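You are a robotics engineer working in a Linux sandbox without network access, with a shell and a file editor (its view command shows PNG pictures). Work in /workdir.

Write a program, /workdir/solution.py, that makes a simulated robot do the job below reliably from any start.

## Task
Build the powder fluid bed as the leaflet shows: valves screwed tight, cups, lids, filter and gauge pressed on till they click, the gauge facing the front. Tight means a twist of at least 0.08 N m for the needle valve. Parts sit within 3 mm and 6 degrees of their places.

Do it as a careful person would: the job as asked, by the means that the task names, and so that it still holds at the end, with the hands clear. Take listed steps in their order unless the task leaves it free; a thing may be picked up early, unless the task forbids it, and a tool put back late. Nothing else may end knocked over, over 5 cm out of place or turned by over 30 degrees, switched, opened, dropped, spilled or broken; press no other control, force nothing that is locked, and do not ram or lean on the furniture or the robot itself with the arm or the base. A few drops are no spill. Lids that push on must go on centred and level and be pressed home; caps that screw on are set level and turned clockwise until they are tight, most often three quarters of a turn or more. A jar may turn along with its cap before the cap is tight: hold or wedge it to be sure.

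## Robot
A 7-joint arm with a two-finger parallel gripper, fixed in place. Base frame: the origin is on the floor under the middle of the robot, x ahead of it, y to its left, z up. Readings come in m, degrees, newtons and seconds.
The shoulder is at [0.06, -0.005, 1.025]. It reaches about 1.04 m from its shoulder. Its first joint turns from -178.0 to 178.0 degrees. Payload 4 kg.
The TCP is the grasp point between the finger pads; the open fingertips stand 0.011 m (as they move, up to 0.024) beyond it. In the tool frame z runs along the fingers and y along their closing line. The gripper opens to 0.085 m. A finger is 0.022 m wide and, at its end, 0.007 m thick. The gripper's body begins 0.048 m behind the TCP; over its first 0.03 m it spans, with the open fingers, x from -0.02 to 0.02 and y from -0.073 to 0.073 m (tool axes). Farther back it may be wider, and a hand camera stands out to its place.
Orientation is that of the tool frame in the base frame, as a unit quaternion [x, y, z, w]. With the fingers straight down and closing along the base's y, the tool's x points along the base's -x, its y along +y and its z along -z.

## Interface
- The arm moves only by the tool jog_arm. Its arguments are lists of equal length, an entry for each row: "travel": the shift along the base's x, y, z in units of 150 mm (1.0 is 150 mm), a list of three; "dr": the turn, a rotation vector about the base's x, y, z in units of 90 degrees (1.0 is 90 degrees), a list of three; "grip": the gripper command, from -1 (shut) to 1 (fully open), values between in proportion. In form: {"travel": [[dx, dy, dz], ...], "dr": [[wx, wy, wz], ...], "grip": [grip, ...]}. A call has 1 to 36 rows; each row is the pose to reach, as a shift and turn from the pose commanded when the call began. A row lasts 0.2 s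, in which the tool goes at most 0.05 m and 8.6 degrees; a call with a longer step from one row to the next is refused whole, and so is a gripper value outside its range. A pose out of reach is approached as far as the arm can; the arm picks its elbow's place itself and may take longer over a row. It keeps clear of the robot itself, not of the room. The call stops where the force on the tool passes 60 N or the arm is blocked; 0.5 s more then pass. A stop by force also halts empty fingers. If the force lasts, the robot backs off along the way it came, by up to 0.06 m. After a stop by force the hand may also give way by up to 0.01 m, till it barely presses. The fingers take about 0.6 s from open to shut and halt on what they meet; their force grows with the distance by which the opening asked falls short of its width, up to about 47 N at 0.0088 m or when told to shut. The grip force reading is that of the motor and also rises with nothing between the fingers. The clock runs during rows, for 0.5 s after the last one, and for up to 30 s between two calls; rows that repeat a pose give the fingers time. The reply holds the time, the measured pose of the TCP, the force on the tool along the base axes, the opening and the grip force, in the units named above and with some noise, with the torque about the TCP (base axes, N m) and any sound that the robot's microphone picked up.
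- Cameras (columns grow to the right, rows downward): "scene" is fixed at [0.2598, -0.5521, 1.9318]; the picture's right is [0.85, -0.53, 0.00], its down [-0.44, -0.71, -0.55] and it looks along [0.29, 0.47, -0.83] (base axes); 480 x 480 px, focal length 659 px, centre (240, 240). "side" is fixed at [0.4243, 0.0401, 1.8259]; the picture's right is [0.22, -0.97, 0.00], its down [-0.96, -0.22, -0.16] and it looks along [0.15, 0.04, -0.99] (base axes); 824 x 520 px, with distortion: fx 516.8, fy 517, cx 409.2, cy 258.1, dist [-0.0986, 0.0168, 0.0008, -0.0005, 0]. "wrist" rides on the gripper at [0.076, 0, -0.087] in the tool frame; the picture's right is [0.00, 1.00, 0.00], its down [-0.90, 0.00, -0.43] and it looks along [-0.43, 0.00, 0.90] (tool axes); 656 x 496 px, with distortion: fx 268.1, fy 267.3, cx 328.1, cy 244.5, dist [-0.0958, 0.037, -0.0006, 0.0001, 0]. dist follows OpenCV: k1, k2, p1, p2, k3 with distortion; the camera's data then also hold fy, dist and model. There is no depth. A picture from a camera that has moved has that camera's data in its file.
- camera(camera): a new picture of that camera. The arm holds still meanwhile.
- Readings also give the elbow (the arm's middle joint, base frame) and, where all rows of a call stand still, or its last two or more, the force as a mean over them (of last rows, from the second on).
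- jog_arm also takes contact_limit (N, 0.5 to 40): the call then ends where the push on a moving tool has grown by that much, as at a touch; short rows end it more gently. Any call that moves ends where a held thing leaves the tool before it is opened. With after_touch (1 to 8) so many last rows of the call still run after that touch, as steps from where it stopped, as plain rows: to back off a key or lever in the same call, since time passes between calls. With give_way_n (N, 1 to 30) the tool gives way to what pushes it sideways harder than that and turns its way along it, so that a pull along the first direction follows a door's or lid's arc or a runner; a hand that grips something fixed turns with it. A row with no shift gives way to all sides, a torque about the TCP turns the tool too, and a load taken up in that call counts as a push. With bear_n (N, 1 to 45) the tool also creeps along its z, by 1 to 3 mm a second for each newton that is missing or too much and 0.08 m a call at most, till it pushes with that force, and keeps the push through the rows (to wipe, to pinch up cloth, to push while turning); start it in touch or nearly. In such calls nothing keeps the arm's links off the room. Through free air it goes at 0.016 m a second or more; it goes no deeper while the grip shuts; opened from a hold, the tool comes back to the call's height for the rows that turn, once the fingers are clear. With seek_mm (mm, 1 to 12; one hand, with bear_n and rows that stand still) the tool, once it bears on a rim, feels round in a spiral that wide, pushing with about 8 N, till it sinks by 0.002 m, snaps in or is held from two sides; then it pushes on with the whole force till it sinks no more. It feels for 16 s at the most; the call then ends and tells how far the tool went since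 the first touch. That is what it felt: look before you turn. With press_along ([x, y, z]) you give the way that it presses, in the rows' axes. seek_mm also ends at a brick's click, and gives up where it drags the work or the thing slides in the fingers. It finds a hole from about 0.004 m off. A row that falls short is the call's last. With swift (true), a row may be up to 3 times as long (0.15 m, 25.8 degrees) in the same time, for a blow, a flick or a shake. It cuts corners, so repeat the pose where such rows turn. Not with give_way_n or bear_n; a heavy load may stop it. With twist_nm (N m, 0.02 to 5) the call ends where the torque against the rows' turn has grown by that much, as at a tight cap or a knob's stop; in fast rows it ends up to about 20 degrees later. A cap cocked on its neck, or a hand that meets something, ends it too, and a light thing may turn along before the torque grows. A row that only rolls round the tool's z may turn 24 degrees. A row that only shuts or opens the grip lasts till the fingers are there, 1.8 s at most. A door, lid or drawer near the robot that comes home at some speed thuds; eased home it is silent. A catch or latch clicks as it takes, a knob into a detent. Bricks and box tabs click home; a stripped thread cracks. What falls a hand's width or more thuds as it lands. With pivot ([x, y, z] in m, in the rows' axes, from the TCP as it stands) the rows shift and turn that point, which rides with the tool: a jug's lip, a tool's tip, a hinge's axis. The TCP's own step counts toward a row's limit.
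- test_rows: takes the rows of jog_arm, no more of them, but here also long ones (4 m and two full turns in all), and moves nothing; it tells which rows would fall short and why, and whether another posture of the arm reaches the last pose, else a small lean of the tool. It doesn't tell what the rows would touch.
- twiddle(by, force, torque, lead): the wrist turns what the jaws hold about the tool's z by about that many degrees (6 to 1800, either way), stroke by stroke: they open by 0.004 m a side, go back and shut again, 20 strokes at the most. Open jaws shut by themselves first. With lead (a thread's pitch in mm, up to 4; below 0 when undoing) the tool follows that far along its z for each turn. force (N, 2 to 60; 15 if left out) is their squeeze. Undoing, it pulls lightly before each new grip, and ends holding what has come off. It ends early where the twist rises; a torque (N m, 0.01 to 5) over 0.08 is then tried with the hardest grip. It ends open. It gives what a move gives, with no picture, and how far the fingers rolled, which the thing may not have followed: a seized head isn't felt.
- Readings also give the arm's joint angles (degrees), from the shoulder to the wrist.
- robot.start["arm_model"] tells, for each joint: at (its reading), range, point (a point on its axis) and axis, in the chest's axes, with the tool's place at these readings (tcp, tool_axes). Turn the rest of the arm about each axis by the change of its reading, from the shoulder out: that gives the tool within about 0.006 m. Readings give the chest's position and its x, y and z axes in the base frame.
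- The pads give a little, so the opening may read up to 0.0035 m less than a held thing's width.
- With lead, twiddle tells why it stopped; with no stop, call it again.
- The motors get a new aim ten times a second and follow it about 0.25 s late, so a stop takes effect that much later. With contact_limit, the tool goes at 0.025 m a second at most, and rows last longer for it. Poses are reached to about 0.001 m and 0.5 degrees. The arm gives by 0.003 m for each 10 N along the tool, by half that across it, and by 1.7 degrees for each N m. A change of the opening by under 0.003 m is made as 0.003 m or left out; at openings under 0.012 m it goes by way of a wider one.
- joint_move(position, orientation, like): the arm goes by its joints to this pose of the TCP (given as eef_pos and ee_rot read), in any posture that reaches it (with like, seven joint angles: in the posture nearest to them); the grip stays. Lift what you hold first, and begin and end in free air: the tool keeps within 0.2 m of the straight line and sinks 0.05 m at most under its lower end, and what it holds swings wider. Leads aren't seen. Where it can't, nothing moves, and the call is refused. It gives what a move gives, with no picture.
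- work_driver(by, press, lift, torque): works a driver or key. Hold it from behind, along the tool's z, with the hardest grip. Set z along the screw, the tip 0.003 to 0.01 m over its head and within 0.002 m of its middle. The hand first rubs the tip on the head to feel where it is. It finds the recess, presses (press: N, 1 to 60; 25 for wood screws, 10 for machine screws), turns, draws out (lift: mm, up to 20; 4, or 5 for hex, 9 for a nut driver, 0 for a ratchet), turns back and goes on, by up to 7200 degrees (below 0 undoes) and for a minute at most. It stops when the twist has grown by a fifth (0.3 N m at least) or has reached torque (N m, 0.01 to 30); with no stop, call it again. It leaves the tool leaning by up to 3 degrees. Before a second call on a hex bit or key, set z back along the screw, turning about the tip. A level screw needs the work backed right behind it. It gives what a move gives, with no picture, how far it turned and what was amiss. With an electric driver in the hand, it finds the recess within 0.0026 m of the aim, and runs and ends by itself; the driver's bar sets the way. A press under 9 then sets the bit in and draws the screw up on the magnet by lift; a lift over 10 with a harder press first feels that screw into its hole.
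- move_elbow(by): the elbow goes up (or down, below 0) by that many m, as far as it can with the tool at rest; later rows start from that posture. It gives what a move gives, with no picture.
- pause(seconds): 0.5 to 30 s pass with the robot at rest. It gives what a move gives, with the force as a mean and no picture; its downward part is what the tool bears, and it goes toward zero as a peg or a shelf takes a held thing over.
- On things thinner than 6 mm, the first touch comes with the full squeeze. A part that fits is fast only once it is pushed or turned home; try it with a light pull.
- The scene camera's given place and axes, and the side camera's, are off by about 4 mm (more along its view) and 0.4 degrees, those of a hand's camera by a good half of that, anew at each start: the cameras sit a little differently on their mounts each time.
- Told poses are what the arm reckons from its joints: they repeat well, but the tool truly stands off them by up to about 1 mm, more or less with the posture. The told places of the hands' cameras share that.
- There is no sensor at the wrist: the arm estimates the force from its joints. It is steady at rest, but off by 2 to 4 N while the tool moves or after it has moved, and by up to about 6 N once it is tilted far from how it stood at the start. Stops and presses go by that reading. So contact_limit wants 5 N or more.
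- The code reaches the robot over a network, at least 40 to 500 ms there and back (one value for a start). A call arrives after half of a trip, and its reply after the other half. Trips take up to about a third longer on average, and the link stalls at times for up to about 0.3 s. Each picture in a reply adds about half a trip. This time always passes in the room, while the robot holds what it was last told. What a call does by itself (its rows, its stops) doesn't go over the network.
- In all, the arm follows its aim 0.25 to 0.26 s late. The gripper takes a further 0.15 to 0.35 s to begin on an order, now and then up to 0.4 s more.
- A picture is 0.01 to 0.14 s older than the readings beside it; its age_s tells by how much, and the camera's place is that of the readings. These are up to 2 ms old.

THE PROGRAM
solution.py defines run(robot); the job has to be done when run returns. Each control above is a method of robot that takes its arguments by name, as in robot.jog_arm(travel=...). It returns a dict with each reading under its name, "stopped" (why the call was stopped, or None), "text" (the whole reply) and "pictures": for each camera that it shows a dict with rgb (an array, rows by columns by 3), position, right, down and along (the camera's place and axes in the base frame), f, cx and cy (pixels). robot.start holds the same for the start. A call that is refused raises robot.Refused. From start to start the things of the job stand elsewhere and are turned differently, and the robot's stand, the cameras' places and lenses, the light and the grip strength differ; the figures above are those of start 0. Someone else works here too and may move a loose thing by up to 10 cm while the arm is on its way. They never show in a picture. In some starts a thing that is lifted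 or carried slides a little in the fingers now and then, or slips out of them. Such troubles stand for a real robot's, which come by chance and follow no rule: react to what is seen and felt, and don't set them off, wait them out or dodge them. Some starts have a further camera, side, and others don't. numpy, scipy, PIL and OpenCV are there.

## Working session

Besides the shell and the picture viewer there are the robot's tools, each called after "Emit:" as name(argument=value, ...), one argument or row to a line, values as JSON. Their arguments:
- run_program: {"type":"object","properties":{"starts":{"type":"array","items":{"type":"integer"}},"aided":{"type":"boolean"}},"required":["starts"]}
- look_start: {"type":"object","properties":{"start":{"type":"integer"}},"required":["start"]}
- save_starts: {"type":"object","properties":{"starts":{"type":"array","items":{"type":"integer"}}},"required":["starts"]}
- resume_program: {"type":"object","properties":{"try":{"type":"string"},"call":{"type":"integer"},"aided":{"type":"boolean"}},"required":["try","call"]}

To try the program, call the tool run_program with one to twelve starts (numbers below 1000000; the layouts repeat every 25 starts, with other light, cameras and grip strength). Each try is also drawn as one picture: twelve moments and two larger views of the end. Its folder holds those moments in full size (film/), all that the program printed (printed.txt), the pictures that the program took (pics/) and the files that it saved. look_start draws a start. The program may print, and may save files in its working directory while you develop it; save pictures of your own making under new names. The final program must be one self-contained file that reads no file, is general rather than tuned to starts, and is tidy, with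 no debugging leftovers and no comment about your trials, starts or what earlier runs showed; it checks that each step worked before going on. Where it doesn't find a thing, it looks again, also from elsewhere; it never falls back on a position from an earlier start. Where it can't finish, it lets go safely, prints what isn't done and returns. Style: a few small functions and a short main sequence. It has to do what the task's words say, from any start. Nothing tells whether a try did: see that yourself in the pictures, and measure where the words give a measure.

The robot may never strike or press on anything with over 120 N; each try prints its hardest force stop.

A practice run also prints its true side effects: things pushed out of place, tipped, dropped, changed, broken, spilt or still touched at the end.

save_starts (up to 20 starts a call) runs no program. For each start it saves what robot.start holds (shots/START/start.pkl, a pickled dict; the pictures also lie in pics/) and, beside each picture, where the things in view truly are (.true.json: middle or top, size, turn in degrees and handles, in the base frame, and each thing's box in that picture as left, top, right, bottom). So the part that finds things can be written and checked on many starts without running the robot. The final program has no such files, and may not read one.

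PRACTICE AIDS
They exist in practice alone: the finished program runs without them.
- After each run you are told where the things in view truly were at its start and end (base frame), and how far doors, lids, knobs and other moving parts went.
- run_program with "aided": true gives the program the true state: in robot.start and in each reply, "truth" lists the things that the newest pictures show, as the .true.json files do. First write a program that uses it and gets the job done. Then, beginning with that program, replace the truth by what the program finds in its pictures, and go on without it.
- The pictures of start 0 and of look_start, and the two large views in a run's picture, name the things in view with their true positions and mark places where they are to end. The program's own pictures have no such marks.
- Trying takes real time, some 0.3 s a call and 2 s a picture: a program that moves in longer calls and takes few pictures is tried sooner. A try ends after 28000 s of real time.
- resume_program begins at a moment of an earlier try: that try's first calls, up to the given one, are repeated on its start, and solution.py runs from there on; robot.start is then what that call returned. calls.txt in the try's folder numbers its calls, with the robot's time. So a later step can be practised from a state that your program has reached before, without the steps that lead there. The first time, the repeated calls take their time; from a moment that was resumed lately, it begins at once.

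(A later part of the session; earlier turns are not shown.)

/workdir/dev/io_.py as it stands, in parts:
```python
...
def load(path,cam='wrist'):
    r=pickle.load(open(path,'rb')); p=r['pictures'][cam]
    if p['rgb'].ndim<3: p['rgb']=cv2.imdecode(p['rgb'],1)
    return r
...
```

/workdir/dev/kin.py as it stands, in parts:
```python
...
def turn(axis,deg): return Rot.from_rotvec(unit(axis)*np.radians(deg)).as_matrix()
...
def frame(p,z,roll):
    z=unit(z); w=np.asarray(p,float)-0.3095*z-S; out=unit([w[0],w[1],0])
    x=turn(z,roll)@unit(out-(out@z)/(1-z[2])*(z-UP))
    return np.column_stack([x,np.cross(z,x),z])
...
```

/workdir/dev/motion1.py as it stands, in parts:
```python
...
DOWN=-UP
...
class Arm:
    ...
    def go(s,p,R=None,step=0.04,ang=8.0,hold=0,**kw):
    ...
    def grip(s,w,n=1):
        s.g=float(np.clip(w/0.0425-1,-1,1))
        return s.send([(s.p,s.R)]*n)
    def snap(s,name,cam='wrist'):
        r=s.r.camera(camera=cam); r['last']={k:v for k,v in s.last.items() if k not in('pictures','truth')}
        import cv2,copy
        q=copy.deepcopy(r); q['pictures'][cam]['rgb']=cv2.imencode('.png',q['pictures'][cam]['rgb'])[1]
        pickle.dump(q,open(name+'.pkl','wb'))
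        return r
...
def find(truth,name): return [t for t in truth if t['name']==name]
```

```bash
cd /workdir; cat src/a_head.py src/b_shapes.py src/c_models.py src/d_view.py
```

```text
"""Builds the powder fluid bed: valves, discs, cups, lids, then filter and gauge."""
import itertools
from dataclasses import dataclass
from functools import lru_cache

import cv2
import numpy as np
from scipy.spatial.transform import Rotation

MM = 0.001
X, Y, Z = np.eye(3)


# ---------------------------------------------------------------- poses (4 x 4 matrices)

def unit(v):
    return np.asarray(v, float) / np.maximum(np.linalg.norm(v, axis=-1, keepdims=True), 1e-12)


def dist(a, b=0.0):
    return np.linalg.norm(np.asarray(a, float) - b, axis=-1)


def angle(a, b):
    return np.degrees(np.arccos(np.clip(np.sum(unit(a) * unit(b), axis=-1), -1, 1)))


def pose(position=(0, 0, 0), axes=np.eye(3)):
    result = np.eye(4)
    result[:3, :3], result[:3, 3] = axes, position
    return result


def spin(axis, degrees):
    return pose(axes=Rotation.from_rotvec(unit(axis) * degrees, degrees=True).as_matrix())


def inverse(frame):
    return pose(-frame[:3, :3].T @ frame[:3, 3], frame[:3, :3].T)


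def apply(frame, points):
    return np.asarray(points, float) @ frame[:3, :3].T + frame[:3, 3]


def shifted(frame, by):
    return pose(by) @ frame


def rotation_between(start, end):
    return Rotation.from_matrix(end[:3, :3] @ start[:3, :3].T).as_rotvec(degrees=True)


def nudged(frame, step, about):
    """The frame shifted by step[:3] and turned by step[3:] (radians) about a point."""
    turned = pose(about + step[:3], Rotation.from_rotvec(step[3:]).as_matrix())
    return turned @ pose(-about) @ frame


# ---------------------------------------------------------------- shapes

class Round:
    """A solid of revolution. Its profile runs from the bottom round the outside to the top,
    as (radius, height, colour) in mm; a colour is that of the band that ends at its point."""
    CELL, MARGIN = 0.25 * MM, 16 * MM

    def __init__(self, profile, frame=np.eye(4)):
        self.frame, self.back = frame, inverse(frame)
        self.corners = np.array([point[:2] for point in profile], float) * MM
        self.colours = [point[2] for point in profile[1:]]
        self.normals = unit(np.diff(self.corners, axis=0)[:, ::-1] * [1, -1])
        self.table = self._tabulate()

    def _tabulate(self):
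        self.low = np.array([0, self.corners[:, 1].min() - self.MARGIN])
        high = self.corners.max(0) + self.MARGIN
        grid = np.stack(np.meshgrid(*(np.arange(a, b, self.CELL) for a, b in zip(self.low, high)),
                                    indexing="ij"), -1)
        gap, inside = np.inf, False
        for a, b in zip(self.corners, self.corners[1:]):
            share = np.clip((grid - a) @ (b - a) / dist(b, a) ** 2, 0, 1)
            gap = np.minimum(gap, dist(grid, a + share[..., None] * (b - a)))
            if a[1] != b[1]:
                crossing = a[0] + (grid[..., 1] - a[1]) * (b[0] - a[0]) / (b[1] - a[1])
                inside ^= ((a[1] > grid[..., 1]) != (b[1] > grid[..., 1])) & (grid[..., 0] < crossing)
        return np.where(inside, -gap, gap)

    def distance(self, points):
        local = apply(self.back, points)
        cell = np.stack([np.hypot(local[..., 0], local[..., 1]), local[..., 2] - self.low[1]]) / self.CELL
        row, column = (np.clip(c + 0.5, 0, n - 1).astype(int) for c, n in zip(cell, self.table.shape))
        beyond = np.maximum(np.hypot(cell[0] - row, cell[1] - column) - 1, 0) * self.CELL
        return self.table[row, column] + beyond

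    def _at(self, radius, height, turn):
        """Vectors with these radial and axial parts at these angles, in the shape's axes."""
        parts = np.broadcast_arrays(radius * np.cos(turn), radius * np.sin(turn), height)
        return np.stack(parts, -1) @ self.frame[:3, :3].T

    def skin(self, spacing):
        """Yields points, normals and colour for each band."""
        for a, b, normal, colour in zip(self.corners, self.corners[1:], self.normals, self.colours):
            rings = max(1, round(dist(a, b) / spacing))
            for k in range(rings):
                spot = a + (b - a) * (k + 0.5) / rings
                count = max(3, round(2 * np.pi * spot[0] * dist(a, b) / rings / spacing ** 2))
                turn = np.arange(count) * 2 * np.pi / count + k
                yield self._at(*spot, turn) + self.frame[:3, 3], self._at(*normal, turn), colour

    def outline(self, eye, spacing):
        """Yields the edges that face the eye: points, tangents, and for either side of them
        a direction into the surface and its colour (None where the surface turns away)."""
        local = apply(self.back, eye)
        origin = self.frame[:3, 3]
        for k, (corner, normal, colour) in enumerate(zip(self.corners, self.normals, self.colours)):
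            along = self.corners[k + 1] - corner
            if corner[0] > 0 and k > 0:
                count = max(8, round(2 * np.pi * corner[0] / spacing))
                turn = np.arange(count) * 2 * np.pi / count
                points = self._at(*corner, turn) + origin
                before, after = (np.sum(self._at(*n, turn) * unit(eye - points), -1) > 0.03
                                 for n in (self.normals[k - 1], normal))
                convex = self.normals[k - 1] @ along < 0
                crease = self.colours[k - 1] != colour or self.normals[k - 1] @ normal < 0.6
                rows = ((before & after & crease, along, colour, self.colours[k - 1]),
                        (after & ~before & convex, along, colour, None),
                        (before & ~after & convex, self.corners[k - 1] - corner, self.colours[k - 1], None))
                for chosen, inward, inner, outer in rows:
                    if chosen.any():
                        at = turn[chosen]
                        yield points[chosen], self._at(1, 0, at + np.pi / 2), self._at(*unit(inward), at), inner, outer
            if normal[0] > 0.1:
                cosine = (normal @ corner - normal[1] * local[2]) / (normal[0] * np.hypot(*local[:2]) + 1e-9)
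                count = round(dist(along) / spacing)
                if abs(cosine) < 1 and count:
                    spots = corner + along * ((np.arange(count) + 0.5) / count)[:, None]
                    for side in (-1, 1):
                        turn = np.full(count, np.arctan2(local[1], local[0]) + side * np.arccos(cosine))
                        yield (self._at(*spots.T, turn) + origin, self._at(*unit(along), turn),
                               self._at(-1, 0, turn), colour, None)


class Block:
    """An upright box between two corners, given in mm. Its colour is that of its top."""

    def __init__(self, low, high, colour=None):
        self.low, self.high, self.colour = np.array(low) * MM, np.array(high) * MM, colour

    def distance(self, points):
        over = np.maximum(self.low - points, points - self.high)
        return dist(np.maximum(over, 0)) + np.minimum(over.max(-1), 0)

    def entry(self, eye, rays):
        """How far each ray goes until it enters the box."""
        ends = (np.array([self.low, self.high])[:, None] - eye) / (rays + 1e-12)
        near, far = ends.min(0).max(-1), ends.max(0).min(-1)
        return np.where((0 < near) & (near < far), near, np.inf)

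    def skin(self, spacing):
        ticks = [np.linspace(a, b, 2 + int((b - a) / spacing)) for a, b in zip(self.low, self.high)]
        grid = np.stack(np.meshgrid(*ticks), -1).reshape(-1, 3)
        for axis, (end, sign) in itertools.product(range(3), ((self.low, -1), (self.high, 1))):
            points = grid[np.isclose(grid[:, axis], end[axis])]
            yield points, np.tile(sign * np.eye(3)[axis], (len(points), 1)), self.colour

    def outline(self, eye, spacing):
        for axis, (end, sign) in itertools.product(range(2), ((self.low, 1), (self.high, -1))):
            ticks = np.arange(self.low[1 - axis] + spacing, self.high[1 - axis], 3 * spacing)
            points = np.tile(self.high, (len(ticks), 1))
            points[:, axis], points[:, 1 - axis] = end[axis], ticks
            tangent, inward = (np.tile(v, (len(ticks), 1)) for v in (np.eye(3)[1 - axis], sign * np.eye(3)[axis]))
            if self.colour and len(ticks):
                yield points, tangent, inward, self.colour, None


class Shape:
    """A rigid thing made of solids, in a frame of its own."""

    def __init__(self, *solids, spacing=2.5 * MM):
        self.solids, self.spacing = solids, spacing
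        bands = [band for solid in solids for band in solid.skin(spacing)]
        points, normals = (np.vstack([band[k] for band in bands]) for k in range(2))
        colours = np.concatenate([[band[2]] * len(band[0]) for band in bands])
        bare = self.distance(points + MM * normals) > 0.3 * MM
        self.points, self.normals, self.colours = points[bare], normals[bare], colours[bare]
        self.middle = (self.points.min(0) + self.points.max(0)) / 2
        self.radius = dist(self.points, self.middle).max() + MM

    def distance(self, points):
        return np.min([solid.distance(points) for solid in self.solids], axis=0)

    def hides(self, points, eye, margin=-0.3 * MM):
        """Which of the points this shape hides from the eye (both in the shape's frame)."""
        rays, hidden = unit(eye - points), np.zeros(len(points), bool)
        depth, alive = np.full(len(points), 0.8 * MM), np.arange(len(points))
        while len(alive):
            gap = self.distance(points[alive] + depth[alive, None] * rays[alive])
            hidden[alive] = gap < margin
            depth[alive] += np.maximum(gap, 1.2 * MM)
            limit = np.minimum(dist(points[alive], self.middle) + self.radius, dist(points[alive], eye) - 25 * MM)
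            alive = alive[~hidden[alive] & (depth[alive] < limit)]
        return hidden

    def outline(self, eye):
        edges = [edge for solid in self.solids for edge in solid.outline(eye, self.spacing)]
        arrays = [np.vstack([edge[k] for edge in edges]) for k in range(3)]
        arrays += [np.concatenate([[edge[k]] * len(edge[0]) for edge in edges]) for k in (3, 4)]
        seen = ~self.hides(arrays[0], eye)
        return [array[seen] for array in arrays]


# ---------------------------------------------------------------- the kit and the hand, in mm

HUES = ("purple", "orange", "green")
SOCKETS = {hue: (x, 30) for hue, x in zip(HUES, (-56, 30, 116))}
VALVE_PORTS = [(x, -41) for x, _ in SOCKETS.values()]
PORTS = {"filter": (-130, -36), "gauge": (-130, 35)}
RACK_HOLES = [(-45, 80), (45, 80), (-60, -68), (0, -68), (60, -68)]
PEDESTALS = [(-66, -68), (0, -68), (66, -68)]
BOARD_TOP, RACK_TOP, PEDESTAL_TOP, PORT_TOP, STEM = 12, 27, 18, 38, 12


def at(spot, height=0):
    return pose(np.array([*spot, height]) * MM)


def turned(colour, *corners):
    return [(radius, height, colour) for radius, height in corners]


def cup_shape(hue):
    return Shape(Round(turned("white", (21.5, 0), (25.5, 0), (25.5, 27), (24.8, 29)) + turned(hue, (24.8, 64))
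                       + turned("white", (24.8, 72), (20.7, 72))
                       + turned("hollow", (20.7, 27), (15.5, 27), (15.5, 23), (21.5, 23), (21.5, 0))))


def base_shape():
    sockets = [Round(turned(hue, (0, 24), (27.2, 24), (27.2, 33.3), (20.8, 33.3))
                     + turned("grey", (20.8, 49.6), (18.4, 49.6), (18.4, 46), (3.9, 46))
                     + turned("black", (0, 46)), at(spot)) for hue, spot in SOCKETS.items()]
    ports = [Round(turned("brass", (0, 24), (9, 24), (9, 37.8), (5.2, 37.8), (4.1, 36.3))
                   + turned("hollow", (4.1, 25), (0, 25)), at(spot)) for spot in VALVE_PORTS + list(PORTS.values())]
    return Shape(Block((-160, -70, 0), (160, 70, 24)), *sockets, *ports, spacing=3.5 * MM)


def board_shape(*solids):
    return Shape(Block((-100, -110, 0), (100, 110, BOARD_TOP), "wood"), *solids, spacing=4 * MM)


SHAPES = {
    "valve": Shape(Round(turned("brass", (0, 0), (1.6, 0), (3.4, 2.5), (3.4, 12), (7, 12), (7, 20))
                         + turned("black", (12.7, 20), (12.7, 34), (0, 34))), spacing=1.5 * MM),
    "disc": Shape(Round(turned("cream", (0, 0), (16.8, 0), (16.8, 10), (0, 10))), spacing=2 * MM),
    "filter": Shape(Round(turned("brass", (0, 0), (2.7, 0), (3.6, 1.2), (3.6, 12), (6.8, 12), (6.8, 18))
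                          + turned("blue", (12.6, 18), (13.9, 19.3), (13.9, 53.7), (12.6, 55), (3.2, 55))
                          + turned("brass", (3.2, 60), (2.2, 67), (0, 67))), spacing=2 * MM),
    "gauge": Shape(Round(turned("brass", (0, 0), (2.6, 0), (3.4, 1.2), (3.4, 12), (6.6, 12), (6.6, 17.5),
                                (4.8, 17.5), (4.8, 27), (0, 27))),
                   Round(turned("black", (0, -10), (19.9, -10), (19.9, 10), (18.3, 10)) + turned("white", (0, 10)),
                         at((0, 0), 45) @ spin(X, 90)), spacing=2 * MM),
    **{f"{hue} cup": cup_shape(hue) for hue in HUES},
    **{f"{hue} lid": Shape(Round(turned(hue, (0, 0), (19.5, 0), (19.5, 8), (25.9, 8), (25.9, 11.8),
                                        (8.7, 11.8), (8.7, 26.6), (0, 26.6)))) for hue in HUES},
    "base": base_shape(),
    "rack board": board_shape(*(Block((-85, y - 11, 0), (85, y + 11, RACK_TOP), "wood") for y in (-68, 80))),
    "cup board": board_shape(*(Round(turned("wood", (0, 0), (12, 0), (12, PEDESTAL_TOP), (0, PEDESTAL_TOP)), at(spot))
                               for spot in PEDESTALS)),
}


def fingertip(opening):
    """How far the fingertips stand beyond the TCP."""
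    return np.sqrt(0.0575 ** 2 - (opening / 2 - 0.0055) ** 2) - 0.0330


@lru_cache(maxsize=None)
def hand_shape(opening_mm):
    half, tip = opening_mm / 2, fingertip(opening_mm * MM) / MM
    finger = [((-11, half, tip - 37.5), (11, half + 7.3, tip)),
              ((-8, half + 4, tip - 40), (8, half + 11, tip - 10)),
              ((-8, half + 4, tip - 44), (8, half + 15, tip - 26)),
              ((-18, half + 2, tip - 60), (18, half + 16, tip - 38)),
              ((-14, half + 2, tip - 60), (14, half + 32, tip - 44))]
    mirrored = [((a, -e, c), (d, -b, f)) for (a, b, c), (d, e, f) in finger]
    body = [((-20, -73, -100), (20, 73, -49)), ((-37, -38, -145), (37, 38, -72)),
            ((-62, -20, -135), (-30, 20, -88)), ((60, -18, -122), (106, 18, -76)),
            ((30, -50, -178), (88, 50, -140)), ((-46, -46, -330), (46, 46, -145))]
    return Shape(*(Block(*corners) for corners in finger + mirrored + body), spacing=6 * MM)


# ---------------------------------------------------------------- pictures

ANY_HUE = (-9, 369)
COLOURS = {  # ranges of hue, saturation and brightness, with the grey of the table as 1
    "purple": ((245, 295), (0.28, 1), (0.3, 9)),
    "orange": ((8, 27), (0.48, 1), (0.5, 9)),
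    "green": ((65, 115), (0.35, 1), (0.25, 9)),
    "blue": ((205, 235), (0.33, 1), (0.3, 9)),
    "brass": ((33, 52), (0.50, 1), (0.3, 9)),
    "wood": ((29, 39), (0.31, 0.52), (0.6, 1.9)),
    "cream": ((38, 56), (0.20, 0.35), (1.25, 9)),
    "white": (ANY_HUE, (0, 0.20), (1.0, 9)),
    "paper": (ANY_HUE, (0, 0.22), (1.35, 9)),
    "black": (ANY_HUE, (0, 0.24), (0, 0.66)),
    "grey": (ANY_HUE, (0, 0.12), (0.55, 1.4)),
}
SOFTNESS = (4, 0.07, 0.15)


class View:
    """A picture of the hand camera. The mount is the measured correction of its told place."""

    def __init__(self, picture, tool, opening, mount, cast=None):
        self.told = pose(picture["position"], np.column_stack([picture[k] for k in ("right", "down", "along")]))
        self.lens = np.array([[picture["f"], 0, picture["cx"]], [0, picture.get("fy", picture["f"]), picture["cy"]],
                              [0, 0, 1]])
        self.distortion = np.array(picture.get("dist", np.zeros(5)), float)
        self.rgb, self.tool, self.layers = picture["rgb"].astype(np.float32), tool, {}
        self.size = np.array(self.rgb.shape[1::-1])
        self.remount(mount)
        self.hand_depth = self._hand_depth(opening)
        self.free = np.isinf(self.hand_depth)
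        self._balance(cast)

    def remount(self, mount):
        self.frame = self.told @ mount
        self.eye = self.frame[:3, 3]

    def _hand_depth(self, opening):
        grid = np.stack(np.meshgrid(*(np.arange(1.5, n, 4) for n in self.size)), -1)
        rays, eye = self.rays(grid) @ self.tool[:3, :3], apply(inverse(self.tool), self.eye)
        depth = np.min([block.entry(eye, rays) for block in hand_shape(round(opening / MM)).solids], axis=0)
        depth = cv2.erode(np.minimum(depth, 9).reshape(grid.shape[:2]), np.ones((3, 3)))
        return cv2.resize(np.where(depth < 9, depth, np.inf), tuple(self.size), interpolation=cv2.INTER_NEAREST)

    def _balance(self, cast):
        smooth = cv2.GaussianBlur(self.rgb, (0, 0), 0.8)
        pixels = smooth[self.free][::7]
        self.cast = np.ones(3) if cast is None else cast
        for limit in (0.25, 0.12) if cast is None else (0.12,):
            even = pixels / self.cast
            saturation = 1 - even.min(1) / (even.max(1) + 1e-6)
            plain = (saturation <= max(limit, np.percentile(saturation, 5))) & (even.max(1) > 0.5 * np.median(even))
            grey = np.median(pixels[plain], axis=0)
            self.cast = grey / grey.mean() if cast is None else cast
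        self.hsv = cv2.cvtColor((smooth / (self.cast * grey.mean())).astype(np.float32), cv2.COLOR_RGB2HSV)

    def layer(self, colour):
        """How much each pixel has this colour, from 0 to 1."""
        if colour not in self.layers:
            result = np.ones(self.hsv.shape[:2], np.float32)
            for channel, (low, high), soft in zip(cv2.split(self.hsv), COLOURS[colour], SOFTNESS):
                inside = np.minimum(channel - low if low > 0 else 9, high - channel if high < 1 or high > 1 else 9)
                result *= np.clip(0.5 + inside / soft, 0, 1)
            self.layers[colour] = result
        return self.layers[colour]

    def project(self, points, frame=None):
        local = apply(inverse(self.frame if frame is None else frame), points)
        flat = np.clip(local[..., :2] / np.maximum(local[..., 2:], 1e-4), -1.7, 1.7)
        k1, k2, p1, p2, k3 = self.distortion
        square = np.sum(flat ** 2, -1, keepdims=True)
        bent = flat * (1 + square * (k1 + square * (k2 + square * k3)) + 2 * (flat @ [p2, p1])[..., None])
        return (bent + square * [p2, p1]) * np.diag(self.lens)[:2] + self.lens[:2, 2]

    def rays(self, pixels):
        flat = cv2.undistortPoints(np.reshape(pixels, (-1, 1, 2)).astype(float), self.lens, self.distortion)[:, 0]
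        return unit(np.column_stack([flat, np.ones(len(flat))])) @ self.frame[:3, :3].T

    def on_level(self, pixels, height):
        rays = self.rays(pixels)
        return self.eye + rays * (height - self.eye[2]) / np.minimum(rays[:, 2:], -1e-3)

    def sees(self, points, others=()):
        pixels = self.project(points)
        seen = np.all((pixels > 4) & (pixels < self.size - 5), -1) & ((points - self.eye) @ self.frame[:3, 2] > 0)
        column, row = np.clip(pixels, 0, self.size - 1).astype(int).T
        seen &= dist(points, self.eye) < self.hand_depth[row, column]
        for thing in others:
            if seen.any():
                rays, offset = unit(points - self.eye), thing.middle - self.eye
                near = np.flatnonzero(seen & (dist(np.cross(rays, offset)) < thing.shape.radius))
                back = inverse(thing.frame)
                seen[near] = ~thing.shape.hides(apply(back, points[near]), apply(back, self.eye))
        return seen


def sample(image, pixels):
    flat = np.asarray(pixels, np.float32).reshape(len(pixels), -1, 2)
    return cv2.remap(image, flat, None, cv2.INTER_LINEAR).reshape(*pixels.shape[:-1], *image.shape[2:])
```

```bash
cd /workdir; cat dev/kin.py dev/motion1.py dev/io_.py dev/dv.py dev/prof.py; cat solution.py
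```

```text
import numpy as np, pickle
from scipy.spatial.transform import Rotation as Rot
def unit(v): v=np.asarray(v,float); return v/np.linalg.norm(v,axis=-1,keepdims=True)
def turn(axis,deg): return Rot.from_rotvec(unit(axis)*np.radians(deg)).as_matrix()
S=np.array([0.06,0,1.025]); UP=np.array([0,0,1.])
def posture(p,z):
    W=p-0.3095*z; d=W-S; D=min(np.linalg.norm(d),0.7345); u=unit(d)
    side=unit(np.cross(UP,u)); a=(0.4208**2-0.3144**2+D*D)/(2*D)
    E=S+a*u+np.sqrt(0.4208**2-a*a)*np.cross(u,side)
    f=unit(W-E); hinge=unit(np.cross(f,z))
    return np.linalg.norm(d),np.degrees(np.arccos(f@z)),np.degrees(np.arctan2(np.cross(side,hinge)@f,side@hinge)),np.cross(hinge,-z)*1.0,E
def frame(p,z,roll):
    z=unit(z); w=np.asarray(p,float)-0.3095*z-S; out=unit([w[0],w[1],0])
    x=turn(z,roll)@unit(out-(out@z)/(1-z[2])*(z-UP))
    return np.column_stack([x,np.cross(z,x),z])
def roll_of(p,R):
    x0=frame(p,R[:,2],0)[:,0]
    return np.degrees(np.arctan2(np.cross(x0,R[:,0])@R[:,2],x0@R[:,0]))
import numpy as np, os, sys, pickle, time
sys.path.insert(0,'/workdir/dev')
from kin import *
CAM=np.array([0.076,0,-0.087]); LOOK=unit([-0.431,0,0.902])
DOWN=-UP
def lean(p,deg,side=0):
    out=unit([p[0]-S[0],p[1],0]); 
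    return unit(DOWN+np.tan(np.radians(deg))*out+np.tan(np.radians(side))*np.cross(UP,out))
class Arm:
    def __init__(s,robot):
        s.r=robot; s.last=robot.start; s.g=1.0 if s.last['width']>0.08 else s.last['width']/0.0425-1
    @property
    def p(s): return np.array(s.last['eef_pos'],float)
    @property
    def R(s): return Rot.from_quat(s.last['ee_rot']).as_matrix()
    def send(s,poses,**kw):
        p0,R0=s.p,s.R
        s.last=s.r.jog_arm(travel=[list((p-p0)/0.15) for p,R in poses],dr=[list(Rot.from_matrix(R@R0.T).as_rotvec(degrees=True)/90) for p,R in poses],grip=[s.g]*len(poses),**kw)
        if s.last['stopped']: print('STOP',s.last['stopped'])
        return s.last
    def go(s,p,R=None,step=0.04,ang=8.0,hold=0,**kw):
        p=np.asarray(p,float); R=s.R if R is None else R
        for _ in range(4):
            p0,R0=s.p,s.R; r0=roll_of(p0,R0); r1=roll_of(p,R)
            if abs(r0+s.last['joint angles'][6])>180: r0-=360*np.sign(r0)
            n=1
            while True:
                P=[p0+(p-p0)*t for t in np.linspace(0,1,n+1)]
                F=[frame(q,R0[:,2]*(1-t)+R[:,2]*t,r0+(r1-r0)*t) for q,t in zip(P,np.linspace(0,1,n+1))]
                if np.linalg.norm(p-p0)/n<=step and max(np.degrees(Rot.from_matrix(a@b.T).magnitude()) for a,b in zip(F,F[1:]))<=ang: break
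                n+=1
            poses=list(zip(P,F))[1:]+[(p,R)]*hold
            s.send(poses[:(20 if n>36-hold else 36)],**kw)
            if n<=36-hold or s.last['stopped']: break
        return s.last
    def err(s,p,R): return ((s.p-p)*1000).round(1),Rot.from_matrix(s.R@R.T).as_rotvec(degrees=True).round(2)
    def grip(s,w,n=1):
        s.g=float(np.clip(w/0.0425-1,-1,1))
        return s.send([(s.p,s.R)]*n)
    def snap(s,name,cam='wrist'):
        r=s.r.camera(camera=cam); r['last']={k:v for k,v in s.last.items() if k not in('pictures','truth')}
        import cv2,copy
        q=copy.deepcopy(r); q['pictures'][cam]['rgb']=cv2.imencode('.png',q['pictures'][cam]['rgb'])[1]
        pickle.dump(q,open(name+'.pkl','wb'))
        return r
    def view(s,target,z,roll,dist):
        p=np.array(target,float)
        for _ in range(5):
            R=frame(p,z,roll); p=np.asarray(target)-R@LOOK*dist-R@CAM
        return p,R
def find(truth,name): return [t for t in truth if t['name']==name]
import pickle,cv2,numpy as np
def load(path,cam='wrist'):
    r=pickle.load(open(path,'rb')); p=r['pictures'][cam]
    if p['rgb'].ndim<3: p['rgb']=cv2.imdecode(p['rgb'],1)
    return r
def bgr(path,cam='wrist'): return np.ascontiguousarray(load(path,cam)['pictures'][cam]['rgb'][:,:,::-1])
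def sheet(ims,cols,out):
    h=max(i.shape[0] for i in ims); w=max(i.shape[1] for i in ims)
    ims=[cv2.copyMakeBorder(i,0,h-i.shape[0],0,w-i.shape[1],0) for i in ims]; ims+=[ims[0]*0]*(-len(ims)%cols)
    cv2.imwrite(out,np.vstack([np.hstack(ims[k:k+cols]) for k in range(0,len(ims),cols)]))
import os; os.environ['OMP_NUM_THREADS']=os.environ['OPENBLAS_NUM_THREADS']='1'
import sys,glob,time; sys.path[:0]=['/workdir/dev']
from core import *
from io_ import *
Q,B=pickle.load(open('/workdir/dev/ba.pkl','rb'))
def toolof(last): return pose(last['eef_pos'],Rotation.from_quat(last['ee_rot']).as_matrix())
def getview(f,mount=True,cast=None):
    r=load('/workdir/runs/'+f+'.pkl'); s=int(f.split('start')[1].split('/')[0])
    M=pose(Q[s][3:6],Rotation.from_rotvec(Q[s][6:]).as_matrix()) if mount is True and s in Q else np.eye(4) if isinstance(mount,bool) else mount
    v=View(r['pictures']['wrist'],toolof(r['last']),r['last']['width'],M,cast); v.truth=r.get('truth'); return v
def img(v): return np.ascontiguousarray(v.rgb[:,:,::-1].astype(np.uint8))
import sys,glob; sys.path[:0]=['/workdir/dev']
from crop import *
exec(open('/workdir/src/b_shapes.py').read()); exec(open('/workdir/dev/hand0.py').read())
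def edges(p,r,shape,F,reach):
    C=cam(p); pts,tan,inw,ci,co=shape.outline(apply(inverse(F),C[:3,3])); W=apply(F,pts)
    tool=C@inverse(pose([.076,0,-.087],np.array([[0,1,0],[-.902,0,-.431],[-.431,0,.902]]).T))
    uv=proj(p,C,W); ok=(uv>8).all(1)&(uv<[648,488]).all(1)&(angle(W-C[:3,3],C[:3,2])<58)
    ok&=~hand_shape(85).hides(apply(inverse(tool),W),apply(inverse(tool),C[:3,3]),2*MM)
    pts,tan,W,uv=pts[ok],tan[ok],W[ok],uv[ok]
    if len(pts)<5: return None
    t=unit(proj(p,C,apply(F,pts+tan*1e-4))-uv); n=t[:,::-1]*[1,-1]
    s=np.arange(-reach-1,reach+1.01,0.25); img=p['rgb'].astype(np.float32)
    prof=sum(cv2.remap(img,*(uv[:,None]+s[:,None]*n[:,None]+k*t[:,None]).astype(np.float32).transpose(2,0,1),cv2.INTER_CUBIC) for k in (-1,0,1))/3
    g=dist(prof[:,4:]-prof[:,:-4]); s=s[2:-2]; pk=(g[:,1:-1]>=g[:,:-2])&(g[:,1:-1]>g[:,2:])
    sc=pk*np.sqrt(g[:,1:-1])*np.exp(-.5*(s[1:-1]/(reach*.6))**2); j=sc.argmax(1)+1; i=np.arange(len(j))
    a,b,c=g[i,j-1],g[i,j],g[i,j+1]; off=s[j]+0.125*(a-c)/np.minimum(a-2*b+c,-1e-6); good=(sc.max(1)>0)&(b>7)
    return pts[good],n[good],(uv+off[:,None]*n)[good],np.minimum(b[good]/25,1)
def measure(name,make,x0,inst,sig=1.0,show=None):
    """make(x)->list of (profile,frame); inst: list of (frame, sigma6, [files])"""
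    x=np.array(x0,float); Fs=[i[0] for i in inst]; P=[[fixed(f) for f in i[2]] for i in inst]; F0=list(Fs); D=np.zeros((len(inst),6))
    for reach,free in ((6,0),(4,0),(3,1),(2.5,1),(2,1),(2,1)):
        sh=Shape(*(Round(*a) for a in make(x)),spacing=1.2*MM); obs=[]
        for k,F in enumerate(Fs):
            for p,r in P[k]:
                e=edges(p,r,sh,F,reach)
                if e is None: continue
                pts=e[0]; best=np.full(len(pts),9.); ident=np.zeros((len(pts),4))
                for si,so in enumerate(sh.solids):
                    l=apply(so.back,pts); rh=np.stack([np.hypot(l[:,0],l[:,1]),l[:,2]],1)
                    for j,(a,b) in enumerate(zip(so.corners,so.corners[1:])):
                        sha=np.clip((rh-a)@(b-a)/dist(a,b)**2,0,1); d=dist(rh,a+sha[:,None]*(b-a)); m=d<best; best[m]=d[m]
                        ident[m]=np.stack([sha*0+si,sha*0+j,sha,np.arctan2(l[:,1],l[:,0])],1)[m]
                obs.append((k,p,ident,e))
        def res(v):
            sol=make(v[:len(x)]); C=[np.array([q[:2] for q in a[0]],float)*MM for a in sol]; off=np.cumsum([0]+[len(c) for c in C]); C=np.vstack(C); Fr=np.array([a[1] for a in sol]); out=[]; Dv=v[len(x):].reshape(-1,6)
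            for k,p,idn,e in obs:
                si=idn[:,0].astype(int); j=off[si]+idn[:,1].astype(int); rh=C[j]+(C[j+1]-C[j])*idn[:,2:3]
                l=np.stack([rh[:,0]*np.cos(idn[:,3]),rh[:,0]*np.sin(idn[:,3]),rh[:,1],rh[:,0]*0+1],1); l=np.einsum('nij,nj->ni',Fr[si],l)[:,:3]
                F=nudged(F0[k],Dv[k]*[MM,MM,MM,.01745,.01745,.01745],apply(F0[k],sh.middle))
                d=np.sum((proj(p,cam(p),apply(F,l))-e[2])*e[1],1); out.append(0.3*e[3]*d/(1+(d/0.6)**2)**0.25)
            return np.concatenate(out+[(v[:len(x)]-x0)/np.array(sig)*(0.5 if free else 300)]+[Dv[k]/np.array(inst[k][1])*1.0 for k in range(len(inst))])
        s=least_squares(res,np.r_[x,D.ravel()],max_nfev=12); x=s.x[:len(x)]; D=s.x[len(x):].reshape(-1,6)
        Fs=[nudged(F0[k],D[k]*[MM,MM,MM,.01745,.01745,.01745],apply(F0[k],sh.middle)) for k in range(len(inst))]
    print(name,x.round(2).tolist(),'med',np.median(abs(s.fun)).round(3)); print('  mean|D|',abs(D).mean(0).round(2),'meanD',D.mean(0).round(2))
    ims=[]
    for k,p,idn,e in obs[:: max(1,len(obs)//4)][:4]:
        uv=proj(p,cam(p),apply(Fs[k],e[0])); c=np.median(uv,0); h=min(np.abs(uv-c).max()+6,show or 999); z=230/h
        im=cv2.warpAffine(p['rgb'][:,:,::-1],np.array([[z,0,230-z*c[0]],[0,z,230-z*c[1]]]),(460,460),flags=cv2.INTER_CUBIC)
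        for q in (uv-c)*z+230: cv2.circle(im,tuple(int(a) for a in q),1,(0,0,255),-1)
        ims.append(im)
    return ims
I=np.eye(4)
def pr(*a): return [(r,h,str(k)) for k,(r,h) in enumerate(a)]
def up(name,size,files,zs=1.0):
    out=[]
    for s in (1,2,4,6,16,23):
        T=[t for k in range(3) for t in load(f'runs/006_start{s}/s{k}.pkl')['truth'] if t['name']==name and t['tilt']<2]; T=list({tuple(t['centre']):t for t in T}.values())
        for t in T[:1]: out.append((pose([*t['centre'][:2],t['foot_top_z'][0]])@spin(Z,t['yaw']),[2,2,zs,.2,.2,1],[f'006_start{s}/{f}' for f in files]))
    return out
def lie(c,yaw,half,files,roll=0): return (pose(c)@spin(Z,yaw)@spin(X,90)@spin(Z,roll)@pose([0,0,-half*MM]),[2,2,.4,3,3,3],files)
if __name__=='__main__':
    ims=[]
    S0=['003_start0/tray2','003_start0/tray3']+[f'005_start0/t{k}' for k in range(10,15)]
    def at(c,yaw=0,files=S0): return (pose(c)@spin(Z,yaw),[2,2,.05,.1,.1,1],files)
    def base(x):
        sock=lambda u:(pr((0,x[0]),(x[1],x[0]),(x[1],x[2]),(x[3],x[2]),(x[3],x[4]),(x[5],x[4]),(x[17],x[6]),(x[7],x[6]),(0,x[6])),pose([u*MM,30*MM,0]))
        port=lambda u,v:(pr((0,x[0]),(x[8],x[0]),(x[8],x[9]),(x[10],x[9]),(x[11],x[12]),(x[11],28),(0,28)),pose([u*MM,v*MM,0]))
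        return [sock(u) for u in (-56,30,116)]+[port(u,x[13]) for u in (-56,30,116)]+[port(x[14],x[15]),port(x[14],x[16])]
    ims+=measure('base',base,[24,27,33,21,50,18.3,46,3.8,9,38,5.2,3.9,36.5,-41,-130,-36,35,17.8],[(pose([B[s][0]+Q[s][0],B[s][1]+Q[s][1],.74])@spin(Z,B[s][2]+Q[s][2]*57.3)@pose([.0005,.0005,0]),[2,2,.02,.03,.03,1],[f'006_start{s}/b{k}' for k in range(4)] if s else [f'004_start0/b0{k}' for k in range(10)]) for s in (0,1,2,4,6,16,23)],show=70)[:0]
    ims+=measure('lid',lambda x:[(pr((0,0),(19.5,0),(19.5,x[0]),(x[1],x[0]),(x[1],x[2]),(x[3],x[2]),(x[3],x[4]),(0,x[4])),I)],[7,26,11,9,27],[at([0.659,-0.124,.752]),at([0.673,-0.188,.752]),at([0.704,-0.252,.752])])[:3]
    ims+=measure('disc',lambda x:[(pr((0,x[2]),(x[0],x[2]),(x[0],x[1]),(0,x[1])),I)],[17,10,0],up('porous disc',0,['c0','c1','d0'],.05))[:1]
    valve=lambda x:[(pr((0,0),(x[0],0),(x[1],x[2]),(x[1],x[3]),(x[4],x[3]),(x[4],x[5]),(x[6],x[5]),(x[6],x[7]),(0,x[7])),I)]
    ims+=measure('valve',valve,[2.5,3.5,1.5,12,6.5,20,12.8,34],[at([0.592,-0.144,.755]),at([0.604,-0.203,.755]),lie([0.48,-0.316,0.765],-17+180,17,['006_start6/l0a','006_start6/l0b','006_start6/l1a']),lie([0.603,-0.172,0.765],-13+180,17,['006_start16/l0a','006_start16/l0b'])][::-1])
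    filt=lambda x:[(pr((0,0),(x[0],0),(x[1],x[2]),(x[1],x[3]),(x[4],x[3]),(x[4],x[5]),(x[6]-1.5,x[5]),(x[6],x[5]+1.5),(x[6],x[7]-1.5),(x[6]-1.5,x[7]),(x[8],x[7]),(x[9],x[10]),(0,x[10])),I)]
    ims+=measure('filter',filt,[2.8,3.8,1.5,12,6.3,17,14,55,3.8,2.6,67],[lie([0.717,-0.153,0.766],-168+180,33.5,S0),lie([0.606,-0.223,0.766],177+180,33.5,['006_start6/l1a','006_start6/l1b']),lie([0.733,-0.208,0.766],174+180,33.5,['006_start23/l2a','006_start23/l2b'])])
    gauge=lambda x:[(pr((0,0),(x[0],0),(x[1],x[2]),(x[1],x[3]),(x[4],x[3]),(x[4],x[5]),(x[6],x[5]),(x[6],27),(0,27)),I),(pr((0,-x[9]),(x[8],-x[9]),(x[8],x[9]),(x[10],x[9]),(0,x[9])),pose([0,0,x[7]*MM])@spin(X,90))]
    g1=(pose([0.723,-0.284,0.762])@spin(Z,102)@spin(X,-90)@pose([0,0,-.0325]),[2,2,.2,1,1,3],['006_start23/l1a','006_start23/l1b','006_start23/l2b'])
    g2=(pose([0.796,-0.261,0.75])@spin(Z,87)@spin(X,90)@pose([0,0,-.0325]),[2,2,.2,1,1,3],['006_start4/l0a','006_start4/l0b'])
    ims+=measure('gauge',gauge,[2.8,3.8,1.5,12,6.3,17,4.5,45,20,10,18.3],[g1,g2,at([0.758,-0.216,.755],-78,S0[2:])])
    sheet(ims,4,'v/a.png')
import sys; sys.path.insert(0,'/workdir/dev')
from motion1 import *
def reach(p):
    for t in range(0,50,3):
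        if posture(p,lean(p,t))[0]<0.70: return t
    return 50
def run(robot):
    a=Arm(robot); T=robot.start['truth']; log=[]
    p=np.array([0.52,0,1.05]); R=frame(p,DOWN,0)
    try:
        a.last=robot.joint_move(position=list(p),orientation=list(Rot.from_matrix(R).as_quat()),like=[0,20,0,82,0,78,0])
    except robot.Refused as e:
        print('refused',e); a.go(p,R)
    print(a.last['joint angles'],a.last['time'],a.last['stopped'])
    for k,az in enumerate((35,0,-35)):
        p=np.array([0.06+0.56*np.cos(np.radians(az)),0.56*np.sin(np.radians(az)),1.03]); r=a.go(p,frame(p,lean(p,18),0)); r=a.snap(f's{k}')
        T=T+[t for t in r['truth'] if not any(t['name']==u['name'] and t['centre']==u['centre'] for u in T)]
    def look(name,c,roll,h=0.89,tilt=0,back=0.035):
        c=np.array([c[0],c[1],h]); tl=max(tilt,reach(c)); R=frame(c,lean(c,tl),roll)
        p=c-R[:,2]*(h-0.77)*np.tan(np.radians(tl))*0.5-R[:,0]*back; p[2]=h
        R=frame(p,lean(p,max(tilt,reach(p))),roll)
        if np.linalg.norm(p-a.p)>0.15: a.go(a.p*[1,1,0]+[0,0,0.93]-0.05*unit(a.p*[1,1,0]),None)
        r=a.go(p,R); a.snap(name)
        if np.linalg.norm(a.p-p)>0.003: print(name,'short',a.err(p,R),r['joint angles'])
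    b=np.array(find(T,'fluid bed base')[0]['centre']); b[0]=min(b[0],0.68)
    lying=[t for t in T if t['tilt']>10]
    v=np.mean([t['centre'] for t in find(T,'cup lid')],0)
    look('v0',v,0); look('v1',v,100)
    for k,t in enumerate(lying):
        if 'cup' not in t['name']: look(f'l{k}a',t['centre'],60,0.85); look(f'l{k}b',t['centre'],-60,0.85)
    for k,(roll,tilt) in enumerate(((-120,0),(0,0),(0,20),(120,0))): look(f'b{k}',b,roll,0.88,tilt,0.02)
    d=np.mean([t['centre'] for t in find(T,'porous disc')],0); c=np.mean([t['centre'] for t in find(T,'powder cup')],0)
    look('d0',d,90,0.88); look('c0',c,0,0.90); look('c1',c,-100,0.90)
```

```bash
cd /workdir; python3 - <<'E'
import json,glob
f=sorted(glob.glob('shots/18/**/*.true.json',recursive=True)); print(f)
for g in f[:1]:
    T=json.load(open(g))
    T=T if isinstance(T,list) else T.get('things',T)
    for t in T: print({k:v for k,v in t.items() if k!='box'})
E
ls runs; ls shots/18 shots/18/pics
```

```text
['shots/18/pics/000_scene.true.json', 'shots/18/pics/000_side.true.json', 'shots/18/pics/000_wrist.true.json']
{'name': 'fluid bed base', 'centre': [0.579, 0.094, 0.765], 'size': [0.32, 0.14, 0.05], 'yaw': 161.0, 'tilt': 0, 'foot_top_z': [0.74, 0.79]}
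{'name': 'porous disc', 'centre': [0.466, 0.439, 0.763], 'size': [0.034, 0.034, 0.01], 'yaw': 2.0, 'tilt': 0, 'foot_top_z': [0.758, 0.768]}
{'name': 'porous disc', 'centre': [0.467, 0.373, 0.763], 'size': [0.034, 0.034, 0.01], 'yaw': 2.0, 'tilt': 0, 'foot_top_z': [0.758, 0.768]}
{'name': 'porous disc', 'centre': [0.469, 0.307, 0.763], 'size': [0.034, 0.034, 0.01], 'yaw': 2.0, 'tilt': 0, 'foot_top_z': [0.758, 0.768]}
{'name': 'powder cup', 'centre': [0.605, 0.316, 0.788], 'size': [0.051, 0.051, 0.072], 'yaw': -88.0, 'tilt': 0, 'foot_top_z': [0.752, 0.824]}
{'name': 'cup lid', 'centre': [0.562, -0.28, 0.765], 'size': [0.052, 0.052, 0.027], 'yaw': -126.0, 'tilt': 0, 'foot_top_z': [0.752, 0.779]}
{'name': 'needle valve', 'centre': [0.541, -0.19, 0.772], 'size': [0.026, 0.026, 0.034], 'yaw': -126.0, 'tilt': 0, 'foot_top_z': [0.755, 0.789]}
{'name': 'powder cup', 'centre': [0.602, 0.436, 0.788], 'size': [0.051, 0.051, 0.072], 'yaw': -88.0, 'tilt': 0, 'foot_top_z': [0.752, 0.824]}
{'name': 'cup lid', 'centre': [0.523, -0.333, 0.765], 'size': [0.052, 0.052, 0.027], 'yaw': -126.0, 'tilt': 0, 'foot_top_z': [0.752, 0.779]}
{'name': 'needle valve', 'centre': [0.506, -0.238, 0.772], 'size': [0.026, 0.026, 0.034], 'yaw': -126.0, 'tilt': 0, 'foot_top_z': [0.755, 0.789]}
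{'name': 'powder cup', 'centre': [0.543, 0.375, 0.788], 'size': [0.051, 0.051, 0.072], 'yaw': -88.0, 'tilt': 0, 'foot_top_z': [0.752, 0.824]}
{'name': 'cup lid', 'centre': [0.601, -0.226, 0.765], 'size': [0.052, 0.052, 0.027], 'yaw': -126.0, 'tilt': 0, 'foot_top_z': [0.752, 0.779]}
{'name': 'needle valve', 'centre': [0.47, -0.287, 0.772], 'size': [0.026, 0.026, 0.034], 'yaw': -126.0, 'tilt': 0, 'foot_top_z': [0.755, 0.789]}
{'name': 'air gauge', 'centre': [0.599, -0.362, 0.787], 'size': [0.04, 0.02, 0.065], 'yaw': -126.0, 'tilt': 0, 'foot_top_z': [0.755, 0.82]}
{'name': 'air filter', 'centre': [0.652, -0.289, 0.788], 'size': [0.028, 0.028, 0.067], 'yaw': -126.0, 'tilt': 0, 'foot_top_z': [0.755, 0.822]}
{'name': 'valve and lid board', 'centre': [0.561, -0.278, 0.753], 'size': [0.2, 0.22, 0.027], 'yaw': -126.0, 'tilt': 0, 'foot_top_z': [0.74, 0.767]}
003_start0
004_start0
005_start0
006_start1
006_start16
006_start2
006_start23
006_start4
006_start6
shots/18:
pics
start.pkl

shots/18/pics:
000_scene.json
000_scene.png
000_scene.true.json
000_side.json
000_side.png
000_side.true.json
000_wrist.json
000_wrist.png
000_wrist.true.json
```

View /workdir/shots/18/pics/000_scene.png

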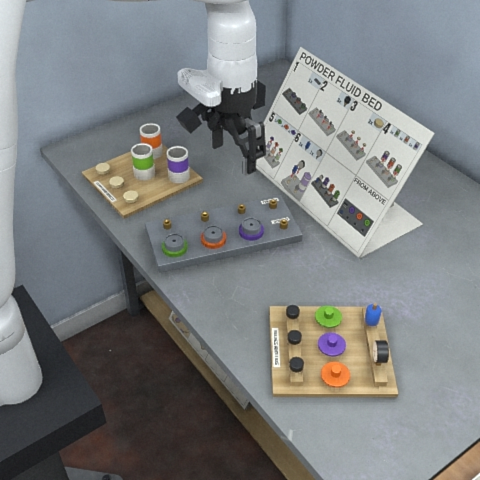

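```bash
cd /workdir; cat > dev/exp.py <<'E'
import sys; sys.path.insert(0,'/workdir/dev')
from motion1 import *
def tip(w): return np.sqrt(0.0575**2-(w/2-0.0055)**2)-0.033
def show(tag,r):
    print(f"{tag}: t={r['time']:.1f} p={np.round(r['eef_pos'],4).tolist()} F={r['contact_force']} T={r['wrist_torque']} w={r['width']} gf={r['gripper_force']} stop={r['stopped']}", r.get('mean force',''))
    known=('time','eef_pos','ee_rot','contact_force','wrist_torque','width','gripper_force','joint angles','elbow','chest','joints allow','mean force')
    for l in r['text'].splitlines():
        if not l.startswith(known): print('    |',l)
def onbase(b,x,y,z):
    return np.array([*b['centre'][:2],0.74])+turn(UP,b['yaw'])@np.array([x,y,z])/1000
def yawed(deg): # tool x along this heading, fingers down
    x=np.array([np.cos(np.radians(deg)),np.sin(np.radians(deg)),0]); return np.column_stack([x,np.cross(DOWN,x),DOWN])
def home(a):
    p=np.array([0.52,0,1.05]); R=frame(p,DOWN,0)
    a.last=a.r.joint_move(position=list(p),orientation=list(Rot.from_matrix(R).as_quat()),like=[0,20,0,82,0,78,0])
def over(a,p,R,h=0.93):
    a.go([*a.p[:2],max(h,a.p[2])]); a.go([p[0],p[1],h],R); a.go(p,R,step=0.025)
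def near(a,name,xy):
    T=[t for t in a.r.camera(camera='scene')['truth'] if t['name']==name]
    return min(T,key=lambda t:np.hypot(*(np.array(t['centre'][:2])-xy[:2]))) if T else None
E
cat > solution.py <<'E'
import sys; sys.path.insert(0,'/workdir/dev')
from exp import *
def run(robot):
    a=Arm(robot); T=robot.start['truth']; b=find(T,'fluid bed base')[0]; home(a)
    v=sorted(find(T,'needle valve'),key=lambda t:-t['centre'][1])[0]
    p=np.array([*v['centre'][:2],0.755+0.019+tip(0.0255)]); R=frame(p,DOWN,60)
    R=yawed(-126+180)
    a.grip(0.042); over(a,p,R); show('at',a.last); a.snap('v0')
    show('grip',a.grip(0.0)); a.snap('v1')
    q=onbase(b,30,-41,38+4+19)+[0,0,tip(0.0255)]; R=frame(q,DOWN,0)
    over(a,q,R); a.snap('v2'); show('over',robot.pause(seconds=0.5))
    for k in range(9):
        show(f'down{k}',a.go(q-[0,0,0.002*(k+1)],R,step=0.001,hold=3,contact_limit=6))
        if a.last['stopped']: break
    a.snap('v3'); print(near(a,'needle valve',q))
    for k in range(6):
        a.last=robot.twiddle(by=180,force=15,torque=0.1,lead=1.0); show('tw',a.last); r=a.snap(f'w{k}'); print([t for t in r['truth'] if t['name']=='needle valve' and t['centre'][1]>0])
    a.g=a.last['width']/0.0425-1
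    a.go(a.p+[0,0,0.08]); a.snap('end')
E
```

```text
(no output)
```

Emit:
run_program(
  starts=[18],
  aided=true,
)

```text
start 18: the program ran to its end; ended at 181 s after 36 calls; force stops 0; side effects: none; picture: runs/007_start18/film.png
truly, at the start (base frame, m): fluid bed base middle [0.579, 0.094, 0.765], turned 161.0 degrees; porous disc middle [0.466, 0.439, 0.763], turned 2.0 degrees; porous disc middle [0.467, 0.373, 0.763], turned 2.0 degrees; porous disc middle [0.469, 0.307, 0.763], turned 2.0 degrees; powder cup middle [0.605, 0.316, 0.788], turned -88.0 degrees; cup lid middle [0.562, -0.28, 0.765], turned -126.0 degrees; needle valve middle [0.541, -0.19, 0.772], turned -126.0 degrees; powder cup middle [0.602, 0.436, 0.788], turned -88.0 degrees; cup lid middle [0.523, -0.333, 0.765], turned -126.0 degrees; needle valve middle [0.506, -0.238, 0.772], turned -126.0 degrees; powder cup middle [0.543, 0.375, 0.788], turned -88.0 degrees; cup lid middle [0.601, -0.226, 0.765], turned -126.0 degrees; needle valve middle [0.47, -0.287, 0.772], turned -126.0 degrees; air gauge middle [0.599, -0.362, 0.787], turned -126.0 degrees; air filter middle [0.652, -0.289, 0.788], turned -126.0 degrees; valve and lid board middle [0.561, -0.278, 0.753], turned -126.0 degrees
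truly, at the end (base frame, m): fluid bed base middle [0.579, 0.094, 0.765], turned 161.0 degrees; porous disc middle [0.466, 0.439, 0.763], turned 2.0 degrees; porous disc middle [0.467, 0.373, 0.763], turned 2.0 degrees; porous disc middle [0.469, 0.307, 0.763], turned 2.0 degrees; powder cup middle [0.605, 0.316, 0.788], turned -88.0 degrees; cup lid middle [0.562, -0.28, 0.765], turned -126.0 degrees; needle valve middle [0.564, 0.142, 0.783], turned -156.0 degrees; powder cup middle [0.602, 0.436, 0.788], turned -88.0 degrees; cup lid middle [0.523, -0.333, 0.765], turned -126.0 degrees; needle valve middle [0.506, -0.238, 0.772], turned -126.0 degrees; powder cup middle [0.543, 0.375, 0.788], turned -88.0 degrees; cup lid middle [0.601, -0.226, 0.765], turned -126.0 degrees; needle valve middle [0.47, -0.287, 0.772], turned -126.0 degrees; air gauge middle [0.599, -0.362, 0.787], turned -126.0 degrees; air filter middle [0.652, -0.289, 0.788], turned -126.0 degrees; cup and disc board middle [0.535, 0.374, 0.749], turned -88.0 degrees
0.28, 0.02] w=0.0259 gf=41.0 stop=stopped in row 4: the force on the tool changed by as much as was asked; the commanded pose now lies on the row's line, as far along as the tool got 
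    | stopped in row 4: the force on the tool changed by as much as was asked; the commanded pose now lies on the row's line, as far along as the tool got
{'name': 'needle valve', 'centre': [0.564, 0.142, 0.787], 'size': [0.026, 0.026, 0.034], 'yaw': -165.0, 'tilt': 0, 'foot_top_z': [0.77, 0.804]}
tw: t=48.4 p=[0.5641, 0.1425, 0.8126] F=[0.1, -2.3, 0.3] T=[0.32, 0.05, 0.03] w=0.0384 gf=0.2 stop=None [0.17, -2.34, 0.37]
    | fingers rolled: 180.0
    | strokes: 2
[{'name': 'needle valve', 'centre': [0.564, 0.142, 0.786], 'size': [0.026, 0.026, 0.034], 'yaw': 15.0, 'tilt': 0, 'foot_top_z': [0.769, 0.803]}]
tw: t=73.1 p=[0.5643, 0.1425, 0.8125] F=[0.7, -0.3, -0.4] T=[0.08, 0.12, -0.02] w=0.0384 gf=0.1 stop=None [0.75, -0.4, -0.46]
    | fingers rolled: 180.0
    | strokes: 3
[{'name': 'needle valve', 'centre': [0.564, 0.142, 0.786], 'size': [0.026, 0.026, 0.034], 'yaw': -165.0, 'tilt': 0, 'foot_top_z': [0.769, 0.803]}]
tw: t=98.2 p=[0.5637, 0.1423, 0.8123] F=[0.6, -0.3, -0.6] T=[0.14, 0.03, -0.03] w=0.0384 gf=0.1 stop=None [0.69, -0.37, -0.59]
    | fingers rolled: 180.0
    | strokes: 3
[{'name': 'needle valve', 'centre': [0.564, 0.142, 0.785], 'size': [0.026, 0.026, 0.034], 'yaw': 15.0, 'tilt': 0, 'foot_top_z': [0.768, 0.802]}]
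tw: t=123.2 p=[0.5639, 0.1423, 0.8119] F=[-2.0, -1.3, -1.1] T=[0.25, -0.33, -0.04] w=0.0384 gf=0.0 stop=None [-1.89, -1.36, -1.09]
    | fingers rolled: 180.0
    | strokes: 3
[{'name': 'needle valve', 'centre': [0.564, 0.142, 0.785], 'size': [0.026, 0.026, 0.034], 'yaw': -166.0, 'tilt': 0, 'foot_top_z': [0.768, 0.802]}]
tw: t=147.9 p=[0.5637, 0.1425, 0.8116] F=[0.5, -0.4, 0.1] T=[0.1, 0.2, 0.01] w=0.0384 gf=0.0 stop=None [0.49, -0.46, 0.11]
    | fingers rolled: 180.0
    | strokes: 3
[{'name': 'needle valve', 'centre': [0.564, 0.142, 0.784], 'size': [0.026, 0.026, 0.034], 'yaw': 14.0, 'tilt': 0, 'foot_top_z': [0.767, 0.801]}]
tw: t=179.4 p=[0.5637, 0.1421, 0.8115] F=[0.3, -2.5, -1.1] T=[0.48, -0.09, 0.02] w=0.0384 gf=0.0 stop=the twist at the wrist rose to the torque asked for [0.37, -2.51, -1.04]
    | fingers rolled: 147.0
    | strokes: 4
    | stopped: the twist at the wrist rose to the torque asked for
[{'name': 'needle valve', 'centre': [0.564, 0.142, 0.783], 'size': [0.026, 0.026, 0.034], 'yaw': -156.0, 'tilt': 0, 'foot_top_z': [0.766, 0.8]}]
```

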